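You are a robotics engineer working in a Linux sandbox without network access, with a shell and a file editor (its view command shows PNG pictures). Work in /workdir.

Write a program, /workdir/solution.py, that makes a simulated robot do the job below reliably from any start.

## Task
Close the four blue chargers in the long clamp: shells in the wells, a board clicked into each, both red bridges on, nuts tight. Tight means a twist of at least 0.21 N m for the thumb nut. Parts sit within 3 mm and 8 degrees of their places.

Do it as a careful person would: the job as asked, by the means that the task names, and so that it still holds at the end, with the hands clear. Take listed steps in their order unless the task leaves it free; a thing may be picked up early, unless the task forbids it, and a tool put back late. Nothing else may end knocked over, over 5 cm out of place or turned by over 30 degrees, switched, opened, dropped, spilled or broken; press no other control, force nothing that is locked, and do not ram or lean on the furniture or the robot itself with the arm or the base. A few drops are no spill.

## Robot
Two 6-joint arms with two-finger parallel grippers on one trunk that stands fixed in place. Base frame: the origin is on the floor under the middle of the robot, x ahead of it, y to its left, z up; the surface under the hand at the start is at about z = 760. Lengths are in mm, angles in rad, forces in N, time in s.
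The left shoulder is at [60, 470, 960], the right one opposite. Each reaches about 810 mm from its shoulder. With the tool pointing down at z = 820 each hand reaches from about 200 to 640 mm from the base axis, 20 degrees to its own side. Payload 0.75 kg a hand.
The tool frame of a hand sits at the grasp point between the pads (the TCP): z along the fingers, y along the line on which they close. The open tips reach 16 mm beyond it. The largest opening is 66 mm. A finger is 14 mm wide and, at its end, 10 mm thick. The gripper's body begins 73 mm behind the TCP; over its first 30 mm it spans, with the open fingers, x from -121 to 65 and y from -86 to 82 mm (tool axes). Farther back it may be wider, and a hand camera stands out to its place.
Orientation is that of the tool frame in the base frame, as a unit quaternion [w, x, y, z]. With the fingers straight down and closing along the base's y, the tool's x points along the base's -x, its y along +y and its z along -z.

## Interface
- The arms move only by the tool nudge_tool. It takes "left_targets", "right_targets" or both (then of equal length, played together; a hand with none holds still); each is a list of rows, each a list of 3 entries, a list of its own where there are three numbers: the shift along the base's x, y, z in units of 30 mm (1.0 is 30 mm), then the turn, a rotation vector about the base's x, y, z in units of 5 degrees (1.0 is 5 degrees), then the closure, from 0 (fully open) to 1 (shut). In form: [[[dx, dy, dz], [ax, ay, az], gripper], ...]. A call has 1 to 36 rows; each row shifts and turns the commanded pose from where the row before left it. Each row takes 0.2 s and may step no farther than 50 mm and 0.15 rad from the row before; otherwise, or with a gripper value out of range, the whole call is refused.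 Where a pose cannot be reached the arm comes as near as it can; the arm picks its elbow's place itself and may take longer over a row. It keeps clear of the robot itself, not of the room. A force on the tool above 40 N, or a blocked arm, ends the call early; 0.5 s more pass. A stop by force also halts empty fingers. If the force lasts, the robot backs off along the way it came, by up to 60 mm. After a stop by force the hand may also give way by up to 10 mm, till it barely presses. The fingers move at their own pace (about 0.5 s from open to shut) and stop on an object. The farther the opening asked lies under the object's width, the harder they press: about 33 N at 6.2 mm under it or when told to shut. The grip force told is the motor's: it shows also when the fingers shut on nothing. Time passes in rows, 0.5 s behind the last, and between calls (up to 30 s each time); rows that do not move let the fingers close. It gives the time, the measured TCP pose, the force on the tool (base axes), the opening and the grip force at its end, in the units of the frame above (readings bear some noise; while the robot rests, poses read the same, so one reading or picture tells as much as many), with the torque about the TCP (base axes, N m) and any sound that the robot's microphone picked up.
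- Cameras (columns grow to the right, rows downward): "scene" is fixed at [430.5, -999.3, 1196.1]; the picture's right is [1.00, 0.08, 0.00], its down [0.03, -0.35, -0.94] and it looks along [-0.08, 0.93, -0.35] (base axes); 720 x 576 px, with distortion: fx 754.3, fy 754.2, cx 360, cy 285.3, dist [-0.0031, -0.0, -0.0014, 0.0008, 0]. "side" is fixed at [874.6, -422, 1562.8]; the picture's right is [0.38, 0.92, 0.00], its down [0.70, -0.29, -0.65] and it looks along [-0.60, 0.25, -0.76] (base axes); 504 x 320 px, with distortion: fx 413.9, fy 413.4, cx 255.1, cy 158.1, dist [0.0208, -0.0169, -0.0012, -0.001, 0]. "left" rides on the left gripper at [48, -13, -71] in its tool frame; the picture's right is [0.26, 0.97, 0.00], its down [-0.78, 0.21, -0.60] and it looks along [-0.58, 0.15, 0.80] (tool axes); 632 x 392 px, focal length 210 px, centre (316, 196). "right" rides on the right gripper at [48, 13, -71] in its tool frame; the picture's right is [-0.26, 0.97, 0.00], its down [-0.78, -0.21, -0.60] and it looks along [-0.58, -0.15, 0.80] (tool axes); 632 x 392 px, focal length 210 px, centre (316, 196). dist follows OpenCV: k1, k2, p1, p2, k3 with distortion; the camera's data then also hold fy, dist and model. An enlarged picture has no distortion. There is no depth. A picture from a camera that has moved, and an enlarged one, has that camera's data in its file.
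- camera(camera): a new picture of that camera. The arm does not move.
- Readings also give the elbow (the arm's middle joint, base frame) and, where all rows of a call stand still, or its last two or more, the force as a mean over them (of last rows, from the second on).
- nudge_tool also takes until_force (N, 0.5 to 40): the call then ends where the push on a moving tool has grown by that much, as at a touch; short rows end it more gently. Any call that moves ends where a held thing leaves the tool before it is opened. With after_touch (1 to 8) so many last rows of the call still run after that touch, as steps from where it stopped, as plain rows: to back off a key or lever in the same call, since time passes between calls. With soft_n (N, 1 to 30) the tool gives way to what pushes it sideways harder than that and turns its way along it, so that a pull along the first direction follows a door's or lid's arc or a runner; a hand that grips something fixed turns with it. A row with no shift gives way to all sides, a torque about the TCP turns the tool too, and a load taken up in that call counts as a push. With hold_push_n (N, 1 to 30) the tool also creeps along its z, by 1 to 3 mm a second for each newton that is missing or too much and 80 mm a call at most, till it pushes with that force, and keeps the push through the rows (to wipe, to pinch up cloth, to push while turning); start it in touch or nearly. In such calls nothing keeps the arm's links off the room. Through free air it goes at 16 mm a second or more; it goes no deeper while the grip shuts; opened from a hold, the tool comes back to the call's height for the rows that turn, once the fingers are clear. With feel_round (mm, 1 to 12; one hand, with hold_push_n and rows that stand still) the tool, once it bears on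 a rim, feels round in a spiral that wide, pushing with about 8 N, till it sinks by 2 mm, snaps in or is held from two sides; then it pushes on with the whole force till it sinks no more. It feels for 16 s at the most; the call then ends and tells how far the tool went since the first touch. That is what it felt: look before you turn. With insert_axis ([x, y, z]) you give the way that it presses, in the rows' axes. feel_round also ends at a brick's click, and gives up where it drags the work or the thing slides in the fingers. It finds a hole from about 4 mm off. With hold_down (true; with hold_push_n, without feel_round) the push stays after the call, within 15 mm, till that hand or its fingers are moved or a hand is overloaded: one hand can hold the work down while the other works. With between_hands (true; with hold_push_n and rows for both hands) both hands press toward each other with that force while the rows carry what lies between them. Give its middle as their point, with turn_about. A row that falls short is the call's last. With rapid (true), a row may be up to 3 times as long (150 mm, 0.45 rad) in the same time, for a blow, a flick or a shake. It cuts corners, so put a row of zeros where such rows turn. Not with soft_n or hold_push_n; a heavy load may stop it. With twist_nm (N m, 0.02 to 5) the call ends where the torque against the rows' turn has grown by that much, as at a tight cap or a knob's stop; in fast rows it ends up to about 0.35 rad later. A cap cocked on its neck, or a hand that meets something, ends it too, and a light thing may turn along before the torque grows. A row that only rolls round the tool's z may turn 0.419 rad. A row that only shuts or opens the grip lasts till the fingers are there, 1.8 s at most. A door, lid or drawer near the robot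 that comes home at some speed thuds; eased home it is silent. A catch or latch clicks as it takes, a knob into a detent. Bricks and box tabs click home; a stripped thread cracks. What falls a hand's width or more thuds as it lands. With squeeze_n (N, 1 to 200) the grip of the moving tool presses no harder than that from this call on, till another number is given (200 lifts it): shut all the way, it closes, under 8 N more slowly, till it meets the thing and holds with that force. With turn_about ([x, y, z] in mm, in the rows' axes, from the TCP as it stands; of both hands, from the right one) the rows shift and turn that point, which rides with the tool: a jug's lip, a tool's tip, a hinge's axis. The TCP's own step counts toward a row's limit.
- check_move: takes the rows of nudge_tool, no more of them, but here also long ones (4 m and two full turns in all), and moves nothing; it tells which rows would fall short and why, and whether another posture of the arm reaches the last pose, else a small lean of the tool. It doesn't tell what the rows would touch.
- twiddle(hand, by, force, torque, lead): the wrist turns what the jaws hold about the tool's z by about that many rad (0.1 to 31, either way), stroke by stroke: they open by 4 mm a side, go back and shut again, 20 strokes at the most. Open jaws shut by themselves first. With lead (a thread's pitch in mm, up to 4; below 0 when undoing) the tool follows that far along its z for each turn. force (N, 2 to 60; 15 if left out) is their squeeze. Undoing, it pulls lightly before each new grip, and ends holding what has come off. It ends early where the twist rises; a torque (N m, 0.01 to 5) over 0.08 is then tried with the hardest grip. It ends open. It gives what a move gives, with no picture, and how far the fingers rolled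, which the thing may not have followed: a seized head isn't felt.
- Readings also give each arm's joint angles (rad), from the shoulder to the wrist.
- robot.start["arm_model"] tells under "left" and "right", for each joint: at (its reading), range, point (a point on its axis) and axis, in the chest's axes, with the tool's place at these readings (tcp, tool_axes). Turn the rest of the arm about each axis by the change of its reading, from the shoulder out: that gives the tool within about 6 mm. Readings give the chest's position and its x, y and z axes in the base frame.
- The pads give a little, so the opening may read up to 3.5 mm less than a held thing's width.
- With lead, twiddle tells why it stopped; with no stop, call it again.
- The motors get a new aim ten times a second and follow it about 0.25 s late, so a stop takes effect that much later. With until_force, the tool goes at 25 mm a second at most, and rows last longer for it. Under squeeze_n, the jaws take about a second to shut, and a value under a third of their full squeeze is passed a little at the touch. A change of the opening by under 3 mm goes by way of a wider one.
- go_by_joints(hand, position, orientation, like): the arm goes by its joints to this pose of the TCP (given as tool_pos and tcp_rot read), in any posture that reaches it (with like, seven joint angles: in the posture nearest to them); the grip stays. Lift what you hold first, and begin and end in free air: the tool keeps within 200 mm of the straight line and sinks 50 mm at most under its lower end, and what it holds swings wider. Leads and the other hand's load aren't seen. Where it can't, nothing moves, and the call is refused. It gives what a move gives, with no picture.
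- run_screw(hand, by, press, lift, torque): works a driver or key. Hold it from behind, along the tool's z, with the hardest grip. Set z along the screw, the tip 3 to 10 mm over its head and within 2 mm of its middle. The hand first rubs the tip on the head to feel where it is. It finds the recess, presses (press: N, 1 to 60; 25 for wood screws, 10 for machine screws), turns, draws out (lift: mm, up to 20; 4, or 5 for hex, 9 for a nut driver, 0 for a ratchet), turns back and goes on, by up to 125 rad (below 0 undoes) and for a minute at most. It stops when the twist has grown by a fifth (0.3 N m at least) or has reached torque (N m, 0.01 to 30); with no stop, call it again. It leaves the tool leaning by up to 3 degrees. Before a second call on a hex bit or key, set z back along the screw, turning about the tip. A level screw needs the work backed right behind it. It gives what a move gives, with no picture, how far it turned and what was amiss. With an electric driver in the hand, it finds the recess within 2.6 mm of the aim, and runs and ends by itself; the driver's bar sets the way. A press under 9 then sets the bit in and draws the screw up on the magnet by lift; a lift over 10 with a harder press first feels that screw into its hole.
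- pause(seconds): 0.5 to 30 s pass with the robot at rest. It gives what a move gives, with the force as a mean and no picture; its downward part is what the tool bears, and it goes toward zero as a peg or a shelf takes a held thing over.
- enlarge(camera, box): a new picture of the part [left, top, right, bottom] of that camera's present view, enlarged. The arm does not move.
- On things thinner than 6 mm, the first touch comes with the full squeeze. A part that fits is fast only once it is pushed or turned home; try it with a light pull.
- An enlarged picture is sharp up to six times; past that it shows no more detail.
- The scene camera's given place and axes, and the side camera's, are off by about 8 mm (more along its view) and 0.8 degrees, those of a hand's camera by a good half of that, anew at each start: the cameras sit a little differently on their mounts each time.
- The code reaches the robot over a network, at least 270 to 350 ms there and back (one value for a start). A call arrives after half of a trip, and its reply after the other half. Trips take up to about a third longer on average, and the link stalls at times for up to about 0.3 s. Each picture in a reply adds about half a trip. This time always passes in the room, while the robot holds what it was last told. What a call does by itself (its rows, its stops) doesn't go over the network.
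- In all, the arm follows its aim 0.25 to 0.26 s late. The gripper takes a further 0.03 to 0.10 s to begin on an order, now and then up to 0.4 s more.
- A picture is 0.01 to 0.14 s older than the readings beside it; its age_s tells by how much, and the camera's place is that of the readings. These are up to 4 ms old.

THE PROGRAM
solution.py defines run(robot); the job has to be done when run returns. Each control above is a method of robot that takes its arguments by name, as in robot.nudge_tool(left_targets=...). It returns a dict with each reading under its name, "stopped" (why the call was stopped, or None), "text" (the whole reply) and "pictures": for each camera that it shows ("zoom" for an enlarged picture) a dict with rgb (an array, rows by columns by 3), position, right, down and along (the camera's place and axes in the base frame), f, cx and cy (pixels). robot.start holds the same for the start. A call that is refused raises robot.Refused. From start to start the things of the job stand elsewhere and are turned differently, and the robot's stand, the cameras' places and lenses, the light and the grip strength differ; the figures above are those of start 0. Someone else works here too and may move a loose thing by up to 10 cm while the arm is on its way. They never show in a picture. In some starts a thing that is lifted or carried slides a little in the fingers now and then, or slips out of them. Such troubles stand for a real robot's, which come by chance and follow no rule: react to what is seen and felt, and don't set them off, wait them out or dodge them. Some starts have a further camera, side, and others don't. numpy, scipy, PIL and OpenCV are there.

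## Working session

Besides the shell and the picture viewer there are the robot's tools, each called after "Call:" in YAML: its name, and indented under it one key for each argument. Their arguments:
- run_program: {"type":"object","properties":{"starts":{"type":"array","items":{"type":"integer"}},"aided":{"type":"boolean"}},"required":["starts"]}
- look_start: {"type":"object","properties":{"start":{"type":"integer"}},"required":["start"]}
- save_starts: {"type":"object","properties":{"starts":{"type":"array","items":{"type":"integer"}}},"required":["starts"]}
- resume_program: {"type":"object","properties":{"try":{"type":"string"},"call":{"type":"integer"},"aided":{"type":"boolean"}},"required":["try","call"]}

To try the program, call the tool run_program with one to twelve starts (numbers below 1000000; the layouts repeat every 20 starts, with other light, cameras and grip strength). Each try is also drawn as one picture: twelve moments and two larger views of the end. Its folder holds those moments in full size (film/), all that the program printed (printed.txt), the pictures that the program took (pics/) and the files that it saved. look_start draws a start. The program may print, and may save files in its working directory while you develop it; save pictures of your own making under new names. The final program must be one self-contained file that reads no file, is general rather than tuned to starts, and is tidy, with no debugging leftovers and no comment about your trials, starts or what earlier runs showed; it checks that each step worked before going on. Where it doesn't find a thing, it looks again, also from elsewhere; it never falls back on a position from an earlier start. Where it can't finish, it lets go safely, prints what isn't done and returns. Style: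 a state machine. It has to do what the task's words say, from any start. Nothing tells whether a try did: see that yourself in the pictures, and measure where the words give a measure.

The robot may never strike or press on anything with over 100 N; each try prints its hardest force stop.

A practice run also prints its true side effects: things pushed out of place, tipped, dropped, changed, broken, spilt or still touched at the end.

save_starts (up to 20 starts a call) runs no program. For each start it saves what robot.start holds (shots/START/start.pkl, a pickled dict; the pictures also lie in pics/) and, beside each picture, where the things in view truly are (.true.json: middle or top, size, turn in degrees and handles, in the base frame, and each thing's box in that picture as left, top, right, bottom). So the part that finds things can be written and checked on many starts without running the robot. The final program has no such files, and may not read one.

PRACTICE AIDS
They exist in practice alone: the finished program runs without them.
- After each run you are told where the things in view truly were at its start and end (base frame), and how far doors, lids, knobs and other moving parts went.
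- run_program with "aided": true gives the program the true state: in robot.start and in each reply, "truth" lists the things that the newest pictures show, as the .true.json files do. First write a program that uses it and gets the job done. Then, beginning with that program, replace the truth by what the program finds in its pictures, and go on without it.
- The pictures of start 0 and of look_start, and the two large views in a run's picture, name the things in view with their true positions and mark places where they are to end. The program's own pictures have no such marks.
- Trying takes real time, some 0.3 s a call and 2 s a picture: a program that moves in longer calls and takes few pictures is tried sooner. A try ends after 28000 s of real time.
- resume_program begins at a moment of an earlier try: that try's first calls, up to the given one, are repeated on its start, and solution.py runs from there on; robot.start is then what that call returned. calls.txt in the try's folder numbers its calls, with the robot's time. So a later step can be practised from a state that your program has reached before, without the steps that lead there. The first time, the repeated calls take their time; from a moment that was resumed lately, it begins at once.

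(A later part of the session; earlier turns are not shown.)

```bash
cd /workdir; cat dev/s10.py; cat dev/s2.py; cat dev/x4.py; cat dev/harness.py; cat dev/trace.py; cat dev/opt.py
```

```text
import pickle,glob,collections
C=collections.Counter()
for f in sorted(glob.glob('runs/*/log.pkl')):
    n=f.split('/')[1]
    if int(n[:3])<19: continue
    log=pickle.load(open(f,'rb'))
    for i,(name,k,r) in enumerate(log):
        h=r.get('heard')
        if h: C[h]+=1
        if h and 'pop' in h: print(n,i,name,len(k.get('right_targets',[])),{a:b for a,b in k.items() if 'targets' not in a},h,r['right_tool_pos'],r['right_width'],r['right_finger_force'],r['right_contact_force'],r['right_ft_torque'],r['right_joint angles'][-1])
print(C)
import pickle,sys,numpy as np
np.set_printoptions(precision=1,suppress=True,linewidth=200)
n,a,b=sys.argv[1],int(sys.argv[2]),int(sys.argv[3])
log=pickle.load(open(f'runs/{n}/log.pkl','rb'))
for i in range(a,min(b+1,len(log))):
    name,k,r=log[i]
    h='left' if 'left_targets' in k else 'right'
    rows=k.get(h+'_targets')
    if 'right_tool_pos' not in r: print(i,name,k); continue
    d=f"rows {len(rows)} max {max(np.linalg.norm(x[0]) for x in rows)*30:.0f}mm g{rows[-1][2]:.2f}" if rows else k
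    print(i,name,d,h,'t',r['t'],r[h+'_tool_pos'],'w',r[h+'_width'],r[h+'_finger_force'],r[h+'_contact_force'],r.get('heard') or '',(r['stopped'] or '')[:200])
# experiments: (a) is a board still clicked after a "pop"?  (b) feel_round
JOB[:]=[JOB[i] for i in (0,1,4,5,8,10)]; STOP=()
Planner.well_order=lambda s: JOB[:4]
def _tr(job,tag):
    r=job.link.call('camera',camera='right'); C=job.bench.atlas.pose(CLAMP)[:2,3]
    print('   TRUTH',tag,[(t['name'][-5:],t['centre'],t['yaw'],t['tilt']) for t in r.get('truth',[]) if abs(t['centre'][0]-C[0])<25 and abs(t['centre'][1]-C[1])<130])
def _pull(job,seat,tag):
    h=job.right; tips=shift(z=TIP_Z); job.plan=job.plan._replace(seat=seat); goal=job.seat_pose()@ACROSS
    h.closure=closure_for(17.5+0.5); job.travel(shift(z=30)@goal@invert(tips)); job.look(); goal=job.seat_pose()@ACROSS
    h.lower(shift(z=-8)@goal,tips,14,aim=.5,push=4)
    h.set_opening(0,squeeze_n=200); print('   pull',tag,'w',h.opening); h.rise(10,step=4); print('   pulled w',h.opening); _tr(job,'lifted '+tag)
    h.lower(shift(z=-8)@goal,tips,14,aim=1.5,push=4); h.set_opening(30); h.rise(25); _tr(job,'down '+tag)
_fin=Job.finish
def finish(job):
    h=job.right
    if MODE(job)=='pop' and not job.open_seats:
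        _tr(job,'tight'); nutplan=job.plan; job.straddle()
        for i in range(10):
            n=job.regrip(STROKE,200 if i==0 else 12); h.roll(-STROKE,n+[0,0,2.5]); print('   undo',i,round(job.standing(),1),h.twist)
            if job.standing()>6.3 and i>6: break
        h.set_opening(0,squeeze_n=200); h.rise(25); _tr(job,'nut off')
        job.travel(shift(300,-330,800)@ACROSS); h.lower(shift(300,-330,775)@ACROSS,np.eye(4),5); h.set_opening(41); h.rise(20)
        job.bench.parts.remove(nutplan.part)
        br=job.bench.occupant(BRIDGE_SEATS[0]); job.plan=Plan(0,h,br,np.eye(4),gripping(BRIDGE),BRIDGE_SEATS[0]); job.approach(); job.grasp()
        y=job.bench.atlas.pose(CLAMP)[1,3]
        job.travel(shift(300,y+60,810)@ACROSS); h.lower(shift(300,y+60,775)@ACROSS,np.eye(4),5); h.load=None; job.bench.parts.remove(br); h.set_opening(36); h.rise(20)
        for s in BOARD_SEATS[:2]:
            _pull(job,s,'after'); job.plan=job.plan._replace(seat=s); job.click(); print('   reclick heard',repr(job.link.heard)); _pull(job,s,'reclicked')
    return _fin(job)
Job.finish=finish
MODE=lambda job: 'feel' if job.bench.atlas.pose(TRAY)[1,3]>80 else 'pop'
_sv=Job.survey
def survey(job):
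    global GOOD_TWIST
    r=_sv(job)
    if MODE(job)=='pop': GOOD_TWIST=.36
    else:
        job.open_seats=[SHELL_SEATS[0],SHELL_SEATS[1],BOARD_SEATS[0],BOARD_SEATS[1],BRIDGE_SEATS[0]]; Job.insert=insert
        job.bench.parts=[p for p in job.bench.parts if not(p.carrier is TRAY and p.local[1,3]<-50)]  if 0 else job.bench.parts
    return r
Job.survey=survey
_OFFS=[(2.5,2),(-3,0),(0,3.5),(2,-2),(-2.5,-2),(2.5,0),(-2,2),(3,0)]; _k=[0]
def insert(self):
    hand, seat = self.hand, self.plan.seat
    off=_OFFS[_k[0]%8] if self.probes==0 else (0,0); _k[0]+=1
    pose = self.seat_pose() @ shift(*off)
    foot = shift(z=-min(seat.kind.height, 45))
    goal, point = pose @ foot, hand.load.local @ foot
    step = gap(hand.pose @ point, goal)
    if norm(step[:2]) > 5 or norm(step[3:]) > 4 or step[2] < -seat.depth - HOVER - 15:
        hand.sweep(hand.placing(pose @ shift(z=seat.depth + HOVER - 8)))
    met = hand.lower(goal @ shift(z=-OVERSHOOT), point, seat.depth + OVERSHOOT, push=5)
    where=lambda: _v(as_vector(invert(self.seat_pose()@foot)@hand.pose@point))
    print('   off',off,'at',where(),'cmd-told',_v(gap(hand.told,hand.pose_at(hand.command))))
    if met and self.standing() >= seat.leeway:
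        t=self.link.latest['t']; T0=[x['centre'] for x in self.link.call('camera',camera=hand.name).get('truth',[]) if 'tray' in x['name']]
        r=self.link.call('nudge_tool',**{hand.name+'_targets':[[STILL,STILL,1.0]]*3},hold_push_n=8,feel_round=4,insert_axis=[0,0,-1])
        print('   FELT',r['stopped'],[l for l in r['text'].split('\n') if not l.startswith(('left_','right_','chest'))],'dt',r['t']-t,'at',where(),'F',_v(hand.force),'w',hand.opening)
        hand.play([],rest=3); print('   rest at',where(),'F',_v(hand.force),T0,[x['centre'] for x in self.link.call('camera',camera=hand.name).get('truth',[]) if 'tray' in x['name']])
    if met and self.standing() < seat.leeway: return self.release
    self.probes += 1; standing = self.standing(); hand.rise(seat.depth - standing + 8)
    raise Trouble(f"the {seat.kind.name} stopped {standing:.0f} mm over its seat")


# ---- development harness
import pickle as _pickle, time as _time, os as _os
np.set_printoptions(precision=2, suppress=True, linewidth=200)
_OFF = globals().get('_OFF', 0)
class _End(BaseException): pass
class _Spy:
    """Logs every call; with REPLAY=(run folder, calls) first answers from that run's log."""
    def __init__(s, robot, replay):
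        s._r = robot; s.Refused = robot.Refused; s.log = []; s.n = 0; s.old = []; s.start = robot.start
        if replay:
            s.dir = '/workdir/runs/' + replay[0]; s.old = _pickle.load(open(s.dir + '/log.pkl', 'rb'))[:replay[1] + 1]
            s.start = s._fill(s.old[0][2])
        s.log.append(('start', {}, s._strip(s.start)))
    def _fill(s, r):
        return {**r, 'pictures': {c: {**p, 'rgb': cv2.imread(s.dir + '/' + p['file'])[:, :, ::-1]} for c, p in r['pictures'].items()}}
    def _strip(s, r):
        out = {k: v for k, v in r.items() if k != 'pictures'}; out['pictures'] = {}
        for c, p in r.get('pictures', {}).items():
            s.n += 1; f = f'p{s.n:03d}.png'
            if not _OFF: cv2.imwrite(f, np.ascontiguousarray(p['rgb'][:, :, ::-1]))
            out['pictures'][c] = {**{k: v for k, v in p.items() if k != 'rgb'}, 'file': f}
            p['file'] = f
        return out
    @property
    def live(s): return len(s.log) >= len(s.old)
    def __getattr__(s, name):
        def f(**k):
            if not s.live:
                was, k, r = s.old[len(s.log)]; assert was == name, (len(s.log), was, name); r = s._fill(r)
            elif _OFF: raise _End
            else: r = getattr(s._r, name)(**k)
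            s.log.append((name, k, s._strip(r))); return r
        return f
_print = print
def print(*a, **k):
    if _OFF: return _print(*a, **k)
    if not SPY.live: return
    with open('trace.txt', 'a') as f: _print(f'[{len(SPY.log) - 1}]', *a, file=f)
    if str(a[0]).startswith(('Trouble', 'Not', 'Done')): _print(f'[{len(SPY.log) - 1}]', ' '.join(map(str, a))[:110])
_run = globals().get('run')
def run(robot):
    global SPY
    SPY = spy = _Spy(robot, globals().get('REPLAY')); t0 = _time.time()
    try: (globals().get('main') or _run)(spy)
    except _End: pass
    finally:
        if not _OFF: _pickle.dump(spy.log, open('log.pkl', 'wb'))
        _print('real time', round(_time.time() - t0), 'calls', len(spy.log) - 1, 'pics', spy.n)


# ---- development tracing and checkpoints
import io as _io, sys as _sys, types as _types
_CONST = {f'{n}{i}': o for n in ('JOB', 'RESTS') for i, o in enumerate(globals()[n])}
_CONST.update({k.name: k for k in (CLAMP, TRAY, SHELL, BOARD, BRIDGE, NUT)})
def _dump(job):
    ids = {id(o): n for n, o in _CONST.items()}; ids[id(job.link.robot)] = 'robot'
    class P(_pickle.Pickler):
        def persistent_id(s, o):
            if isinstance(o, type) and globals().get(o.__name__) is o and o.__module__ == Job.__module__: return 'class:' + o.__name__
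            return ids.get(id(o))
    keep = job.link.latest; job.link.latest = None; f = _io.BytesIO(); P(f).dump(job.__dict__); job.link.latest = keep; return f.getvalue()
def _restore(job, data):
    class U(_pickle.Unpickler):
        def persistent_load(s, n): return job.link.robot if n == 'robot' else globals()[n[6:]] if n.startswith('class:') else _CONST[n]
    d = U(_io.BytesIO(data)).load(); job.__dict__.update(d)
def _v(v, d=1): return '(' + ' '.join(f'{x:.{d}f}' for x in v) + ')'
VERBOSE = globals().get('VERBOSE', 1); _steps = []; POINTS = {}
def _wrap(cls, name, after=None, before=None):
    f = getattr(cls, name)
    def g(s, *a, **k):
        b = before(s, *a, **k) if before else None
        r = f(s, *a, **k)
        if after: after(s, r, b, *a, **k)
        return r
    g.__name__ = name; setattr(cls, name, g)
def _lower_before(h, goal, point, mouth, **k): _steps.clear(); h._g = (goal, point, mouth)
def _lower_after(h, r, b, goal, point, mouth, **k):
    h._g = None; print(f'   lower n{len(_steps)} met={r}', *_steps[-(12 if VERBOSE > 1 else 7):])
def _steer_after(h, r, b, *a):
    if getattr(h, '_g', None):
        e = -gap(h.pose @ h._g[1], h._g[0]); _steps.append(f'[{e[0]:.1f} {e[1]:.1f} z{e[2]:.1f} F{h.force[2]:.0f}{" " + str(h.link.latest["heard"]) if h.link.latest.get("heard") else ""}]')
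_wrap(Arm, 'lower', _lower_after, _lower_before); _wrap(Arm, 'steer', _steer_after)
def _show_fit(s, r, b, model, pose, *a, **k): s.last = r if not any(model is k.hole for k in (BOARD, NUT)) or not hasattr(s, 'last') else s.last
_wrap(Shot, 'fit', _show_fit)
_wrap(Bench, 'confirm', lambda s, r, b, shot, part, *a, **k: print(f'   confirm p{SPY.n} {part.kind.name} {r} s{shot.last.support:.2f}/{shot.last.count} moved', _v(as_vector(invert(b) @ s.pose(part))), 'at', _v(part.local[:3, 3]), 'notray' * (TRAY not in s.atlas.known)), lambda s, shot, part, *a, **k: s.pose(part))
_wrap(Bench, 'confirm_load', lambda s, r, b, shot: print(f'   load p{SPY.n} {r} s{shot.last.support:.2f}/{shot.last.count} slid', _v(as_vector(invert(b) @ shot.hand.load.local)), f'w{shot.hand.opening}', 'notray' * (TRAY not in s.atlas.known)), lambda s, shot: shot.hand.load.local)
def _state(name):
    f = getattr(Job, name)
    def g(job, *a):
        if not a: POINTS[len(SPY.log) - 1, name] = _dump(job)
        if name in globals().get('STOP', ()) and SPY.moved: raise _End
        SPY.moved = True
        if name == 'approach':
            p = job.plan; print(f'== {len(JOB) - len(job.open_seats)} {p.part.kind.name} {p.hand.name} cost {p.cost:.0f} tilt {lean_of(p.grip @ DOWN):.0f} along {p.grip[1, 3]:.0f} from', _v(job.bench.pose(p.part)[:3, 3], 0), 'to', p.seat.carrier and p.seat.carrier.name, _v(p.seat.local[:3, 3], 0))
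        elif VERBOSE > 1 or name in ('search', 'divert', 'straddle', 'give_up', 'finish'): print(' >', name)
        return f(job, *a)
    g.__name__ = name; setattr(Job, name, g)
for _n in 'choose search approach grasp bring divert insert release click thread straddle screw tighten verify give_up finish'.split():
    if hasattr(Job, _n): _state(_n)
def _call_after(s, r, b, control, **k):
    if control == 'twiddle': print('   twiddle', k['by'], {x: r.get(x) for x in ('fingers rolled', 'strokes', 'stopped', 'heard', 'right_width', 't')})
    elif r.get('heard') and r['heard'] != 'snap': print('   heard', r['heard'])
_wrap(Link, 'call', _call_after)
def _roll_after(h, r, b, angle, *a, **k): _rolls.append(f'{angle:.1f}:{h.twist:.2f}')
_rolls = []; _wrap(Arm, 'roll', _roll_after)
def _rolls_out(job, r, b):
    if r.__name__ != 'screw': print('   rolls', job.strokes, *[x for x in _rolls if not x.startswith('-2.6')], 'grip', max(r.get('right_finger_force', 0) for _, _, r in SPY.log[-12:])); _rolls.clear()
for _n in ('screw', 'tighten'): _wrap(Job, _n, _rolls_out)
_wrap(Bench, 'follow', lambda s, r, b, shot, f: r or print(f'   missed p{SPY.n} {f.name} s{shot.last.support:.2f}/{shot.last.count}'))
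def main(robot):
    SPY.moved = False
    try:
        if 'RESUME' not in globals(): return Job(robot).run()
        folder, call, name = RESUME; old = _pickle.load(open(f'/workdir/runs/{folder}/log.pkl', 'rb')); points = _pickle.load(open(f'/workdir/runs/{folder}/points.pkl', 'rb'))
        POINTS.update({k: v for k, v in points.items() if k[0] < call})
        SPY.log = old[:call + 1]; SPY.n = sum(len(r['pictures']) for _, _, r in SPY.log)
        job = Job.__new__(Job); job.link = Link(robot); _restore(job, points[call, name])
        job.link.latest = [r for _, _, r in SPY.log if 'right_tool_pos' in r][-1]
        job.survey = getattr(job, globals().get('ENTER', name)); _d = _dump
        def first(): del job.survey; return getattr(job, globals().get('ENTER', name))
        job.survey = first; job.run()
    finally:
        if not _OFF: _pickle.dump(POINTS, open('points.pkl', 'wb'))
STOP=()
```

```bash
cd /workdir; cat src/10_geometry.py src/20_arm.py
```

```text
from collections import namedtuple
from contextlib import suppress
from dataclasses import dataclass, replace
from itertools import combinations, product

import cv2
import numpy as np
from scipy.spatial.transform import Rotation

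# ------------------------------------------------------------------ geometry
# Lengths are in mm and turns in degrees; a pose is a 4 x 4 matrix.

norm = np.linalg.norm


def turn(x=0.0, y=0.0, z=0.0):
    """The pose that turns by a rotation vector."""
    pose = np.eye(4)
    pose[:3, :3] = cv2.Rodrigues(np.radians([x, y, z]))[0]
    return pose


def shift(x=0.0, y=0.0, z=0.0):
    pose = np.eye(4)
    pose[:3, 3] = x, y, z
    return pose


def frame(place, axes):
    pose = shift(*place)
    left, _, right = np.linalg.svd(axes)
    pose[:3, :3] = left @ right
    return pose


def invert(pose):
    return np.linalg.inv(pose)


def carry(pose, points):
    return np.asarray(points, float) @ pose[:3, :3].T + pose[:3, 3]


def rotation_of(pose):
    return Rotation.from_matrix(pose[:3, :3]).as_rotvec(degrees=True)


def as_vector(pose):
    return np.r_[pose[:3, 3], rotation_of(pose)]


def as_pose(vector):
    return shift(*vector[:3]) @ turn(*vector[3:])


def gap(start, goal):
    """Shift and turn, in base axes, that lead from one pose to another."""
    return np.r_[goal[:3, 3] - start[:3, 3], rotation_of(goal @ invert(start))]


def advance(pose, step):
    return frame(pose[:3, 3] + step[:3], (turn(*step[3:]) @ pose)[:3, :3])


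def heading(pose):
    return np.degrees(np.arctan2(pose[1, 0] - pose[0, 1], pose[0, 0] + pose[1, 1]))


def upright(pose):
    return shift(*pose[:3, 3]) @ turn(z=heading(pose))


def lean_of(pose):
    return np.degrees(np.arccos(np.clip(pose[2, 2], -1, 1)))


def wrap(angle, period=360.0):
    return (angle + period / 2) % period - period / 2


def lattice(*axes):
    return np.stack(np.meshgrid(*axes, indexing="ij"), -1).reshape(-1, len(axes))


def span(half, step):
    count = int(half / step)
    return np.arange(-count, count + 1) * step


# ------------------------------------------------------------------ the arms

DOWN = turn(y=180)          # fingers down, closing along y
ACROSS = turn(z=-90) @ DOWN     # the tool in the frame of a part that it grips across its width
FULL_OPENING = 66.0
TIP_X, TIP_Z = 3.3, 16.0    # middle of the fingertips in the tool frame
FREE_FORCE = 2.0            # the upward force that friction feigns in a free descent
STILL = [0.0, 0.0, 0.0]


def closure_for(opening):
    return float(np.clip(1 - opening / FULL_OPENING, 0, 1))


class Trouble(Exception):
    """A step did not work; the message says what was seen or felt."""


class Arm:
    """Kinematics of one arm, and moves that close the loop on its readings."""

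    def __init__(self, link, name):
        self.link, self.name = link, name
        self.side = 1 if name == "right" else -1
        model = link.robot.start["arm_model"][name]
        shoulder, elbow, wrist = (np.array(model["point"][i]) for i in (1, 3, 5))
        self.shoulder = shoulder + link.robot.start["chest position"]
        self.upper, self.fore = norm(elbow - shoulder), norm(wrist - elbow)
        self.hand = norm(model["tcp"] - wrist)
        self.crook = np.arctan2(60, 300)
        self.limits = np.delete(model["range"], 2, axis=0)
        self.offsets = np.zeros(6)      # true joint angles less their readings
        self.closure = 0.0
        self.command = self.joints_at(self.told)
        self.lead = np.zeros(6)         # how far each joint's command is ahead for the sake of its friction

    def read(self, what):
        return self.link.latest[f"{self.name}_{what}"]

    @property
    def told(self):
        w, x, y, z = self.read("tcp_rot")
        return frame(self.read("tool_pos"), Rotation.from_quat([x, y, z, w]).as_matrix())

    @property
    def joints(self):
        return self.joints_at(self.told) + self.offsets

    @property
    def pose(self):
        return self.pose_at(self.joints)

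    @property
    def opening(self):
        return self.read("width")

    @property
    def force(self):
        return np.array(self.link.latest.get(f"{self.name}_mean force", self.read("contact_force")))

    @property
    def twist(self):
        """The torque against a clockwise turn about the fingers."""
        return -self.told[:3, 2] @ self.read("ft_torque")

    def wrist(self, pose):
        return pose[:3, 3] - pose[:3, 2] * self.hand

    def stretch(self, pose):
        """What is left of the arm's length at this pose."""
        return self.upper + self.fore - norm(self.wrist(pose) - self.shoulder)

    def pose_at(self, joints):
        q = np.degrees(joints * [self.side, 1, 1, self.side, 1, self.side])
        crook = np.degrees(self.crook)
        return (shift(*self.shoulder) @ turn(z=q[0]) @ turn(y=q[1] + crook) @ shift(z=self.upper)
                @ turn(y=q[2] - crook) @ shift(z=self.fore) @ turn(z=q[3]) @ turn(y=q[4])
                @ turn(z=q[5]) @ shift(z=self.hand))

    def joints_at(self, pose):
        out = self.wrist(pose) - self.shoulder
        cosine = (out @ out - self.upper ** 2 - self.fore ** 2) / (2 * self.upper * self.fore)
        bend = np.arccos(np.clip(cosine, -1, 1))
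        rise = (np.arctan2(norm(out[:2]), out[2])
                - np.arctan2(self.fore * np.sin(bend), self.upper + self.fore * np.cos(bend)))
        yaw = np.arctan2(out[1], out[0])
        hand = (turn(z=np.degrees(yaw)) @ turn(y=np.degrees(rise + bend))).T @ pose
        return np.array([self.side * yaw, rise - self.crook, bend + self.crook,
                         self.side * np.arctan2(hand[1, 2], hand[0, 2]), np.arccos(hand[2, 2]),
                         self.side * np.arctan2(hand[2, 1], -hand[2, 0])])

    def reaches(self, pose, spare=8.0):
        if self.stretch(pose) < spare:
            return False
        joints = self.joints_at(pose)
        return bool(np.all(joints > self.limits[:, 0] + 0.1) and np.all(joints < self.limits[:, 1] - 0.1))

    def dead_band(self, pose):
        """How far, in rad, each joint's command must lead before the joint moves; the shoulder's grows with its load."""
        out = norm((self.wrist(pose) - self.shoulder)[:2])
        return np.array([3.0, 3 + 0.026 * out, 7.0, 2.5, 3.0, 3.5]) / 1000

    def send(self, commands, rest=0, **options):
        """Commands a path of joint readings, then stands still for some rows."""
        rows = []
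        for command in commands:
            step, self.command = gap(self.pose_at(self.command), self.pose_at(command)), command
            parts = int(max(norm(step[:3]) / 48, norm(step[3:]) / 8.5)) + 1
            rows += [[(step[:3] / parts / 30).tolist(), (step[3:] / parts / 5).tolist(), self.closure]] * parts
        rows += [[STILL, STILL, self.closure]] * rest
        for first in range(0, len(rows), 36):
            reply = self.link.call("nudge_tool", **{f"{self.name}_targets": rows[first:first + 36]}, **options)
            if reply["stopped"]:
                self.command, self.lead = self.joints_at(self.told), np.zeros(6)
                raise Trouble(f"the {self.name} arm was stopped: {reply['stopped']}")

    def take_command(self):
        """Sets the command to the present pose, so that it is exactly known from here on."""
        self.command, self.lead = self.joints_at(self.told), np.zeros(6)
        self.link.call("go_by_joints", hand=self.name, position=self.read("tool_pos"),
                       orientation=self.read("tcp_rot"), like=self.read("joint angles"))

    def play(self, path, rest=0, **options):
        """Runs through a path of joint angles; the command of a joint that turns back first crosses its dead band."""
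        last, commands = self.joints, []
        sag = self.command - self.lead - last
        for joints in path:
            way, last = np.clip((joints - last) / 0.002, -1, 1), joints
            self.lead = self.lead + abs(way) * (np.sign(way) * self.dead_band(self.pose_at(joints)) - self.lead)
            commands.append(joints + sag + self.lead)
        self.send(commands, rest, **options)

    def roll(self, angle, nudge=STILL, **options):
        """Turns the last joint to an angle, while the tool's command shifts by the nudge."""
        change = self.joints_at(shift(*nudge) @ self.pose_at(self.command)) - self.command
        change[5] = angle - self.command[5]
        count = int(abs(change[5]) / 0.147) + 1
        self.send(self.command + np.outer(np.arange(1, count + 1) / count, change), **options)

    def steer(self, miss, point):
        """One small step of a point that rides with the tool. The stiff elbow is never turned back for a correction."""
        joints, here = self.joints, self.pose @ point
        slopes = np.transpose([gap(here, self.pose_at(joints + 0.001 * unit) @ point) for unit in np.eye(6)])
        vertical = np.linalg.solve(slopes, [0, 0, miss[2], 0, 0, 0])
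        change = np.zeros(6)
        change[2] = np.clip(np.linalg.solve(slopes, miss)[2], *sorted([0, 1.6 * vertical[2]]))
        rising = miss[2] != 0
        weights = np.array([3, 3, 2 * rising, 0.5, 0.5, 1.5])
        free = np.array([True, rising, False, True, True, True])
        change[free] = np.linalg.lstsq(slopes[:, free] * weights[:, None], (miss - slopes @ change) * weights)[0]
        self.play([joints + change / 1000 * part for part in (1 / 3, 2 / 3, 1)])

    def lower(self, goal, point, mouth, aim=0.8, push=6.0, until=lambda: False):
        """Lets a point down to the goal, lined up to within aim at the height of the mouth. Tells whether it met something."""
        free_forces, pauses = [FREE_FORCE], 0
        for _ in range(70):
            miss = gap(self.pose @ point, goal)
            height, aside = -miss[2], norm(miss[:2])
            if height < 0.8:
                return False
            step, gain = min(height, max(3.0, (height - mouth) / 3)), 0.45
            if height < mouth - 3:
                gain *= max(0.0, 1 - 1 / max(aside, 1))
            elif aside > aim + 0.3 * max(height - step - mouth, 0) and pauses < 8:
                step, gain, pauses = 0.0, 0.7, pauses + 1
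            self.steer(np.r_[miss[:2] * gain, -step, miss[3:] * 0.45], point)
            if until() or self.force[2] > np.median(free_forces) + push:
                return True
            if step and height + gap(self.pose @ point, goal)[2] > step / 2:
                free_forces.append(self.force[2])
        raise Trouble(f"the {self.name} hand did not get down")

    def rise(self, height, step=8.0):
        """Goes straight up in corrected steps."""
        goal = shift(z=height) @ self.pose
        for _ in range(20):
            miss = gap(self.pose, goal)
            if miss[2] < 3:
                return
            self.steer(np.r_[miss[:2] * 0.6, min(miss[2], step), miss[3:] * 0.45], np.eye(4))
        raise Trouble(f"the {self.name} hand did not get up")

    def drawn_in(self, pose):
        """The pose, moved level toward the shoulder if it is out of reach."""
        out = self.wrist(pose) - self.shoulder
        level = np.sqrt((self.upper + self.fore - 10) ** 2 - out[2] ** 2)
        return shift(*out[:2] * min(level / norm(out[:2]) - 1, 0)) @ pose

    def attitude(self, pose):
        """Wrist place, lean and spin of a pose, with the spin counted as the last joint can follow."""
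        flipped = pose @ DOWN
        axis = np.cross([0, 0, 1], flipped[:3, 2])
        lean = axis / max(norm(axis), 1e-9) * lean_of(flipped)
        out = self.wrist(pose) - self.shoulder
        bearing = np.degrees(np.arctan2(out[1], out[0]))
        return np.r_[self.wrist(pose), lean, bearing + wrap(heading(turn(*-lean) @ flipped) - bearing)]

    def sweep(self, *goals, pace=35.0):
        """A long move through free air, by way of the given poses."""
        path, last = [], self.attitude(self.pose)
        for goal in goals:
            change = self.attitude(goal) - last
            count = int(1.3 * max(norm(change[:3]) / pace, norm(change[3:]) / 7.5)) + 1
            for t in np.arange(1, count + 1) / count:
                at = last + change * (t + t * t * (3 - 2 * t)) / 2
                pose = shift(*at[:3]) @ turn(*at[3:6]) @ turn(z=at[6]) @ DOWN @ shift(z=self.hand)
                path.append(self.joints_at(pose))
            last = last + change
        self.play(path, rest=1)

    def set_opening(self, opening, **options):
        self.closure = closure_for(opening)
        self.play([], rest=3, **options)


class Link:
    """The robot's calls, its newest readings and what it has heard."""

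    def __init__(self, robot):
        self.robot, self.latest, self.heard = robot, robot.start, ""

    def call(self, control, **arguments):
        try:
            reply = getattr(self.robot, control)(**arguments)
        except self.robot.Refused as refusal:
            raise Trouble(f"{control} was refused: {refusal}") from refusal
        if "right_tool_pos" in reply:
            self.latest = reply
        self.heard += str(reply.get("heard", ""))
        return reply
```

```bash
cd /workdir; cat src/90_job.py
```

```text
# ------------------------------------------------------------------ the job

CLEAR_HEIGHT = 875.0        # on the way, nothing hangs lower than this
MOST_TROUBLES = 12          # for one seat
OVERSHOOT = 10.0            # a part is let down at most this far past its seat
STROKE = 2.6                # rad that the last joint turns to either side
MOST_STROKES = 13
LIGHT_GRIP, FULL_GRIP = 12, 200
SEATED_TWIST, LEAST_TWIST, GOOD_TWIST = 0.12, 0.25, 0.29    # N m
PROBES = [(0, 0), (0, 0), (0.9, 0), (-0.9, 0), (0, 2), (0, -2), (1.8, 0), (-1.8, 0)]    # aims at a seat, try by try


def vantage(x, y, z, pitch, yaw):
    return shift(x, y, z) @ turn(y=pitch) @ turn(z=yaw) @ DOWN


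PARKS = {"right": vantage(300, -400, 1080, 0, -60), "left": vantage(300, 300, 1080, 0, -15)}
VANTAGES = {"right": [vantage(380, -260, 1100, 8, 15), vantage(490, -260, 1060, 8, 15), vantage(450, -200, 1000, 0, -60),
                      vantage(450, -500, 1020, 0, -90), vantage(330, -130, 1020, 0, -90)],
            "left": [PARKS["left"], vantage(480, 280, 1060, 8, -15), vantage(420, 260, 1020, 0, 60),
                     vantage(330, 130, 1020, 0, 90)]}


class Job:
    """The state machine: each state is a method that gives the next one."""

    def __init__(self, robot):
        self.link = Link(robot)
        self.right, self.left = Hand(self.link, "right"), Hand(self.link, "left")
        self.bench = Bench([self.right, self.left])
        self.planner = Planner(self.bench, self.right, self.left)
        self.open_seats = list(JOB)
        self.hand = self.right      # the hand at work; the other one is parked
        self.plan = None
        self.origin = None          # where the part in hand was taken from
        self.fastened = False       # whether that part has been clicked home or screwed tight
        self.troubles = self.probes = self.strokes = 0

    def run(self):
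        state = self.survey
        while state:
            try:
                state = state()
            except Trouble as trouble:
                print(f"Trouble: {trouble}.")
                self.troubles += 1
                state = self.recover if self.troubles <= MOST_TROUBLES else self.give_up

    # ---- moving and looking

    def employ(self, hand):
        if hand is not self.hand:
            self.travel(PARKS[self.hand.name])
        self.hand = hand

    def travel(self, goal):
        """Moves up, across and down, unless the goal is close by."""
        hand, goal = self.hand, self.hand.drawn_in(goal)
        hang = TIP_Z + (hand.load.kind.height if hand.load else 0)
        vias = [hand.drawn_in(shift(z=CLEAR_HEIGHT + hang - pose[2, 3]) @ pose)
                for pose in (hand.pose, goal) if pose[2, 3] - hang < CLEAR_HEIGHT]
        step = gap(hand.pose, goal)
        hand.sweep(*(vias if norm(step[:2]) > 30 or norm(step[3:]) > 40 else []), goal, pace=20 if hand.load else 35)

    def look(self):
        shot = self.hand.develop(self.hand.picture())
        self.bench.observe(shot)
        return shot

    def views(self):
        """Shots from where the hand is, then from higher up, then from farther back."""
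        yield self.look()
        for step in (shift(z=30), shift(y=-25 * self.hand.side, z=20)):
            self.hand.sweep(self.hand.drawn_in(step @ self.hand.pose))
            yield self.look()

    def seat_pose(self):
        """Where the part is to end, turned as the hand will hold it there."""
        seat = self.plan.seat
        pose = self.bench.pose(seat)
        if seat in BOARD_SEATS:
            shell = self.bench.pose(self.bench.occupant(Part(SHELL, CLAMP, seat.local)))
            pose = shift(*shell[:2, 3], pose[2, 3]) @ turn(z=heading(shell))
        if seat in NUT_SEATS:
            return pose @ turn(z=np.degrees(self.hand.joints_at(pose @ self.plan.grip)[5] + STROKE))
        return pose @ facing(self.hand)

    def standing(self):
        """How high the part stands over its seat."""
        return self.bench.pose(self.plan.part)[2, 3] - self.bench.pose(self.plan.seat)[2, 3]

    # ---- states: finding

    def survey(self):
        """Both cameras learn how they sit on their hands, and find the fixtures and the parts."""
        for hand, count in ((self.left, 1), (self.right, 3)):
            pictures = [self.link.robot.start["pictures"][hand.name]]
            hand.take_command()
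            for pose in VANTAGES[hand.name][:count]:
                hand.sweep(pose)
                pictures.append(hand.picture())
            self.bench.atlas.set_mount(hand, hand.find_mount(pictures))
            shots = [hand.develop(picture) for picture in pictures]
            for step in (self.bench.observe, self.bench.take_stock):
                for shot in shots:
                    hand.situate(shot)
                    step(shot)
        self.open_seats[:4] = self.planner.well_order()
        return self.choose

    def choose(self):
        if not self.open_seats:
            return self.finish
        self.plan = self.planner.route(self.open_seats[0])
        return self.approach if self.plan else self.search

    def search(self):
        """Looks from one place after another until there is a way to go on."""
        seat, self.bench.spots = self.open_seats[0], []
        for hand in (self.hand, self.left if self.hand is self.right else self.right):
            self.employ(hand)
            for pose in sorted(VANTAGES[hand.name], key=lambda pose: norm(gap(hand.pose, pose)[:2])):
                self.travel(pose)
                shot = self.look()
                self.bench.take_stock(shot)
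                self.bench.recount(shot, seat.kind)
                if self.planner.route(seat):
                    return self.choose
        self.troubles += MOST_TROUBLES // 2
        raise Trouble(f"no {seat.kind.name} was found within reach")

    # ---- states: bringing a part to its seat

    def approach(self):
        """Hovers over the part and makes sure of its place."""
        _, hand, part, spin, grip, _ = self.plan
        self.employ(hand)
        hand.closure, expected = closure_for(part.kind.opening), self.bench.pose(part)
        self.travel(shift(z=part.kind.bite + 26) @ upright(expected) @ spin @ grip)
        self.bench.atlas.loosen(TRAY)
        for shot in self.views():
            if self.bench.located(part) and self.bench.confirm(shot, part, 10, part.kind.play):
                break
        else:
            if self.bench.located(part):
                self.bench.parts.remove(part)
            self.bench.take_stock(shot)
        if not self.bench.still_at(part, expected) or part not in self.bench.parts:
            raise Trouble(f"the {part.kind.name} is not where it was")
        return self.grasp

    def grasp(self):
        _, hand, part, spin, grip, _ = self.plan
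        kind, pose, tips = part.kind, self.bench.pose(part), shift(z=TIP_Z)
        goal = upright(pose) @ spin @ grip
        step = gap(hand.pose, goal)
        if norm(step[:2]) > 5 or step[2] < -kind.bite - 40:
            hand.sweep(shift(z=kind.bite + 15) @ goal)
        if hand.lower(goal @ tips, tips, 3, aim=1.2) and gap(hand.pose, goal)[2] < -kind.bite / 2:
            raise Trouble(f"the fingers met something over the {kind.name}")
        hand.set_opening(0, squeeze_n=FULL_GRIP)
        if abs(hand.opening - 2 * kind.half[0] + 1) > 3:
            raise Trouble(f"the fingers closed to {hand.opening:.0f} mm on the {kind.name}")
        self.origin = next((seat for seat in RESTS + JOB if self.bench.occupant(seat) is part),
                           Seat(kind, part.carrier, part.local, 0))
        self.bench.pick_up(part, hand, pose @ spin)
        self.fastened, self.probes, self.strokes = False, 0, 0
        hand.rise(self.origin.depth + 8)
        return self.bring

    def bring(self):
        """Holds the part over its seat and looks at both."""
        hand, seat, expected = self.hand, self.plan.seat, self.seat_pose()
        self.travel(hand.placing(expected @ shift(z=seat.depth + HOVER)))
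        hand.check_hold()
        self.bench.atlas.loosen(TRAY)
        if not any(self.bench.confirm_load(shot) for shot in self.views()):
            print(f"The {seat.kind.name} is felt but not seen in the fingers.")
        if seat.carrier is TRAY and not self.bench.still_at(seat, expected):
            self.plan = self.plan._replace(seat=None)
            raise Trouble("the tray is not where it was")
        if seat in NUT_SEATS and hand.holds_askew():
            self.plan = self.plan._replace(seat=None)
            raise Trouble("the nut lies askew in the fingers")
        return self.insert

    def divert(self):
        """Finds a place to put down a part that cannot go where it was meant to."""
        for pose in VANTAGES[self.hand.name]:
            if plan := self.planner.detour(self.plan, self.open_seats[0]):
                self.plan = plan
                return self.bring
            self.travel(pose)
            self.bench.take_stock(self.look())
        self.troubles += MOST_TROUBLES // 2
        raise Trouble(f"there is no place to put the {self.plan.part.kind.name} down")

    def insert(self):
        hand, seat = self.hand, self.plan.seat
        pose = self.seat_pose() @ shift(*PROBES[self.probes % len(PROBES)])
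        foot = shift(z=-min(seat.kind.height, 45))
        goal, point = pose @ foot, hand.load.local @ foot
        step = gap(hand.pose @ point, goal)
        if seat in NUT_SEATS:
            hand.take_command()
        if norm(step[:2]) > 5 or norm(step[3:]) > 4 or step[2] < -seat.depth - HOVER - 15:
            hand.sweep(hand.placing(pose @ shift(z=seat.depth + HOVER - 8)))
        met = hand.lower(goal @ shift(z=-OVERSHOOT), point, seat.depth + OVERSHOOT, push=5)
        hand.check_hold()
        if met and self.standing() < seat.leeway:
            return self.thread if seat in NUT_SEATS else self.release
        self.probes += 1
        standing = self.standing()
        hand.rise(seat.depth - standing + 8)
        raise Trouble(f"the {seat.kind.name} stopped {standing:.0f} mm over its seat")

    def release(self):
        _, hand, part, _, _, seat = self.plan
        self.bench.put_down(hand, seat.carrier, shift(z=-self.standing()) @ upright(self.bench.pose(part)) @ facing(hand))
        hand.set_opening(part.kind.opening)
        hand.rise(part.kind.bite + 20, step=12)
        return self.click if seat in BOARD_SEATS else self.verify

    # ---- states: fastening

    def click(self):
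        """Presses the board home with the shut fingertips, beside its socket."""
        hand, tips = self.hand, shift(TIP_X, 0, TIP_Z)
        for along in (8, -8):
            goal = self.seat_pose() @ shift(y=along) @ ACROSS
            hand.closure = 1.0
            hand.sweep(shift(z=18) @ goal @ invert(tips))
            self.link.heard = ""
            pressed = hand.lower(shift(z=-8) @ goal, tips, 14, aim=1.5, push=16, until=lambda: "snap" in self.link.heard)
            hand.rise(20, step=12)
            if "snap" in self.link.heard:
                break
        self.fastened = pressed
        hand.set_opening(BOARD.opening)
        return self.verify

    def thread(self):
        """Gives the nut its first turn, so that it stays on the stud when it is let go."""
        hand = self.hand
        self.bench.put_down(hand, CLAMP, self.seat_pose() @ shift(z=self.standing()))
        hand.roll(STROKE, hand.told[:3, 3] + [0, 0, 3] - hand.pose_at(hand.command)[:3, 3])
        return self.screw

    def nut_miss(self):
        """The shift that brings the fingers to their place on the nut."""
        return gap(self.hand.pose, self.seat_pose() @ shift(z=self.standing() + TIP_Z - 11))[:3]

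    def regrip(self, angle, squeeze):
        """Lets go of the nut, sees how far down it is, turns the wrist back and grips it again."""
        hand = self.hand
        hand.set_opening(NUT.opening + 1)
        self.bench.confirm(self.look(), self.plan.part, 3, (1, 1, 3, 1, 1, 0.1))
        hand.roll(angle)
        for _ in range(3):
            if norm(self.nut_miss() * [1, 1, 0.7]) > 2.5:
                hand.roll(angle + 1.3, 0.8 * self.nut_miss())
                hand.roll(angle)
        nudge = 0.7 * self.nut_miss() - [0, 0, 1]
        hand.set_opening(0, squeeze_n=squeeze)
        if abs(hand.opening - 2 * NUT.half[0] + 1) > 3:
            raise Trouble(f"the fingers closed to {hand.opening:.0f} mm on the nut")
        return nudge

    def straddle(self):
        """Sets the open fingers round a nut that is on its stud."""
        hand, goal = self.hand, self.seat_pose() @ shift(z=self.standing() + 2) @ self.plan.grip
        self.travel(shift(z=35) @ goal)
        self.check_seat()
        hand.take_command()
        if hand.lower(goal, np.eye(4), 12, aim=1.5) and gap(hand.pose, goal)[2] < -4:
            raise Trouble("the fingers met something over the nut")
        return self.screw

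    def screw(self):
        """One stroke of the wrist, with a grip so light that the pads slip when the nut seats."""
        self.hand.roll(STROKE, self.regrip(-STROKE, LIGHT_GRIP))
        self.strokes += 1
        seated = self.hand.twist > SEATED_TWIST and self.standing() < 2
        return self.tighten if seated or self.strokes >= MOST_STROKES else self.screw

    def tighten(self):
        """Turns the nut on in small steps with the full grip, until the twist is well over the least that is asked."""
        hand, twists, steady = self.hand, [0.0] * 3, []
        self.regrip(-2.0, FULL_GRIP)
        while hand.command[5] < STROKE and max(steady, default=0) < GOOD_TWIST:
            hand.roll(hand.command[5] + 0.12)
            twists.append(hand.twist)
            steady.append(np.mean(twists[-4:]))
        self.fastened = max(steady) > LEAST_TWIST
        hand.set_opening(NUT.opening)
        hand.rise(30, step=12)
        return self.verify

    # ---- states: checking and ending

    def check_seat(self):
        part = self.plan.part
        spread = (2, 2, 2, 2, 2, 0.1 if part.kind is NUT else 3)
        if not any(self.bench.confirm(shot, part, 4, spread) for shot in self.views()):
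            self.bench.parts.remove(part)
            raise Trouble(f"the {part.kind.name} is not seen in its seat")

    def verify(self):
        """Looks whether the part sits where it was put."""
        part, seat = self.plan.part, self.plan.seat
        self.check_seat()
        if seat is self.open_seats[0]:
            if self.standing() > 2.5:
                raise Trouble(f"the {part.kind.name} stands {self.standing():.1f} mm over its seat")
            if seat in BOARD_SEATS + NUT_SEATS and not self.fastened:
                raise Trouble(f"the {part.kind.name} is not yet fast")
            self.bench.fitted.append(part)
            self.open_seats.remove(seat)
            self.troubles = 0
        return self.choose

    def recover(self):
        """Goes on from whatever the hand still holds or has put down."""
        if not self.plan:
            return self.choose
        hand, part, seat = self.hand, self.plan.part, self.plan.seat
        if hand.load:
            hand.check_hold()
            return self.bring if seat else self.divert
        hand.set_opening(part.kind.opening)
        if part.carrier is hand:
            self.bench.parts.remove(part)
            self.plan = None
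            return self.choose
        if hand.pose[2, 3] < CLEAR_HEIGHT:
            hand.rise(25, step=12)
        if self.bench.occupant(seat) is part and seat in BOARD_SEATS + NUT_SEATS:
            return self.click if part.kind is BOARD else self.straddle
        return self.choose

    def give_up(self):
        """Puts back what the hand holds and lets go."""
        hand = self.hand
        with suppress(Trouble):
            if hand.load:
                home = self.bench.pose(self.origin) @ facing(hand)
                self.travel(hand.placing(home @ shift(z=self.origin.depth + HOVER)))
                hand.lower(home @ shift(z=-OVERSHOOT), hand.load.local, self.origin.depth + OVERSHOOT)
        with suppress(Trouble):
            hand.load = None
            hand.set_opening(NUT.opening)
        return self.finish

    def finish(self):
        with suppress(Trouble):
            self.travel(PARKS[self.hand.name])
        for kind in (SHELL, BOARD, BRIDGE, NUT):
            if count := sum(seat.kind is kind for seat in self.open_seats):
                print(f"Not done: {count} x {kind.name}.")
        if not self.open_seats:
            print("Done: the four chargers are closed in the clamp and both nuts are tight.")


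def run(robot):
    Job(robot).run()
```

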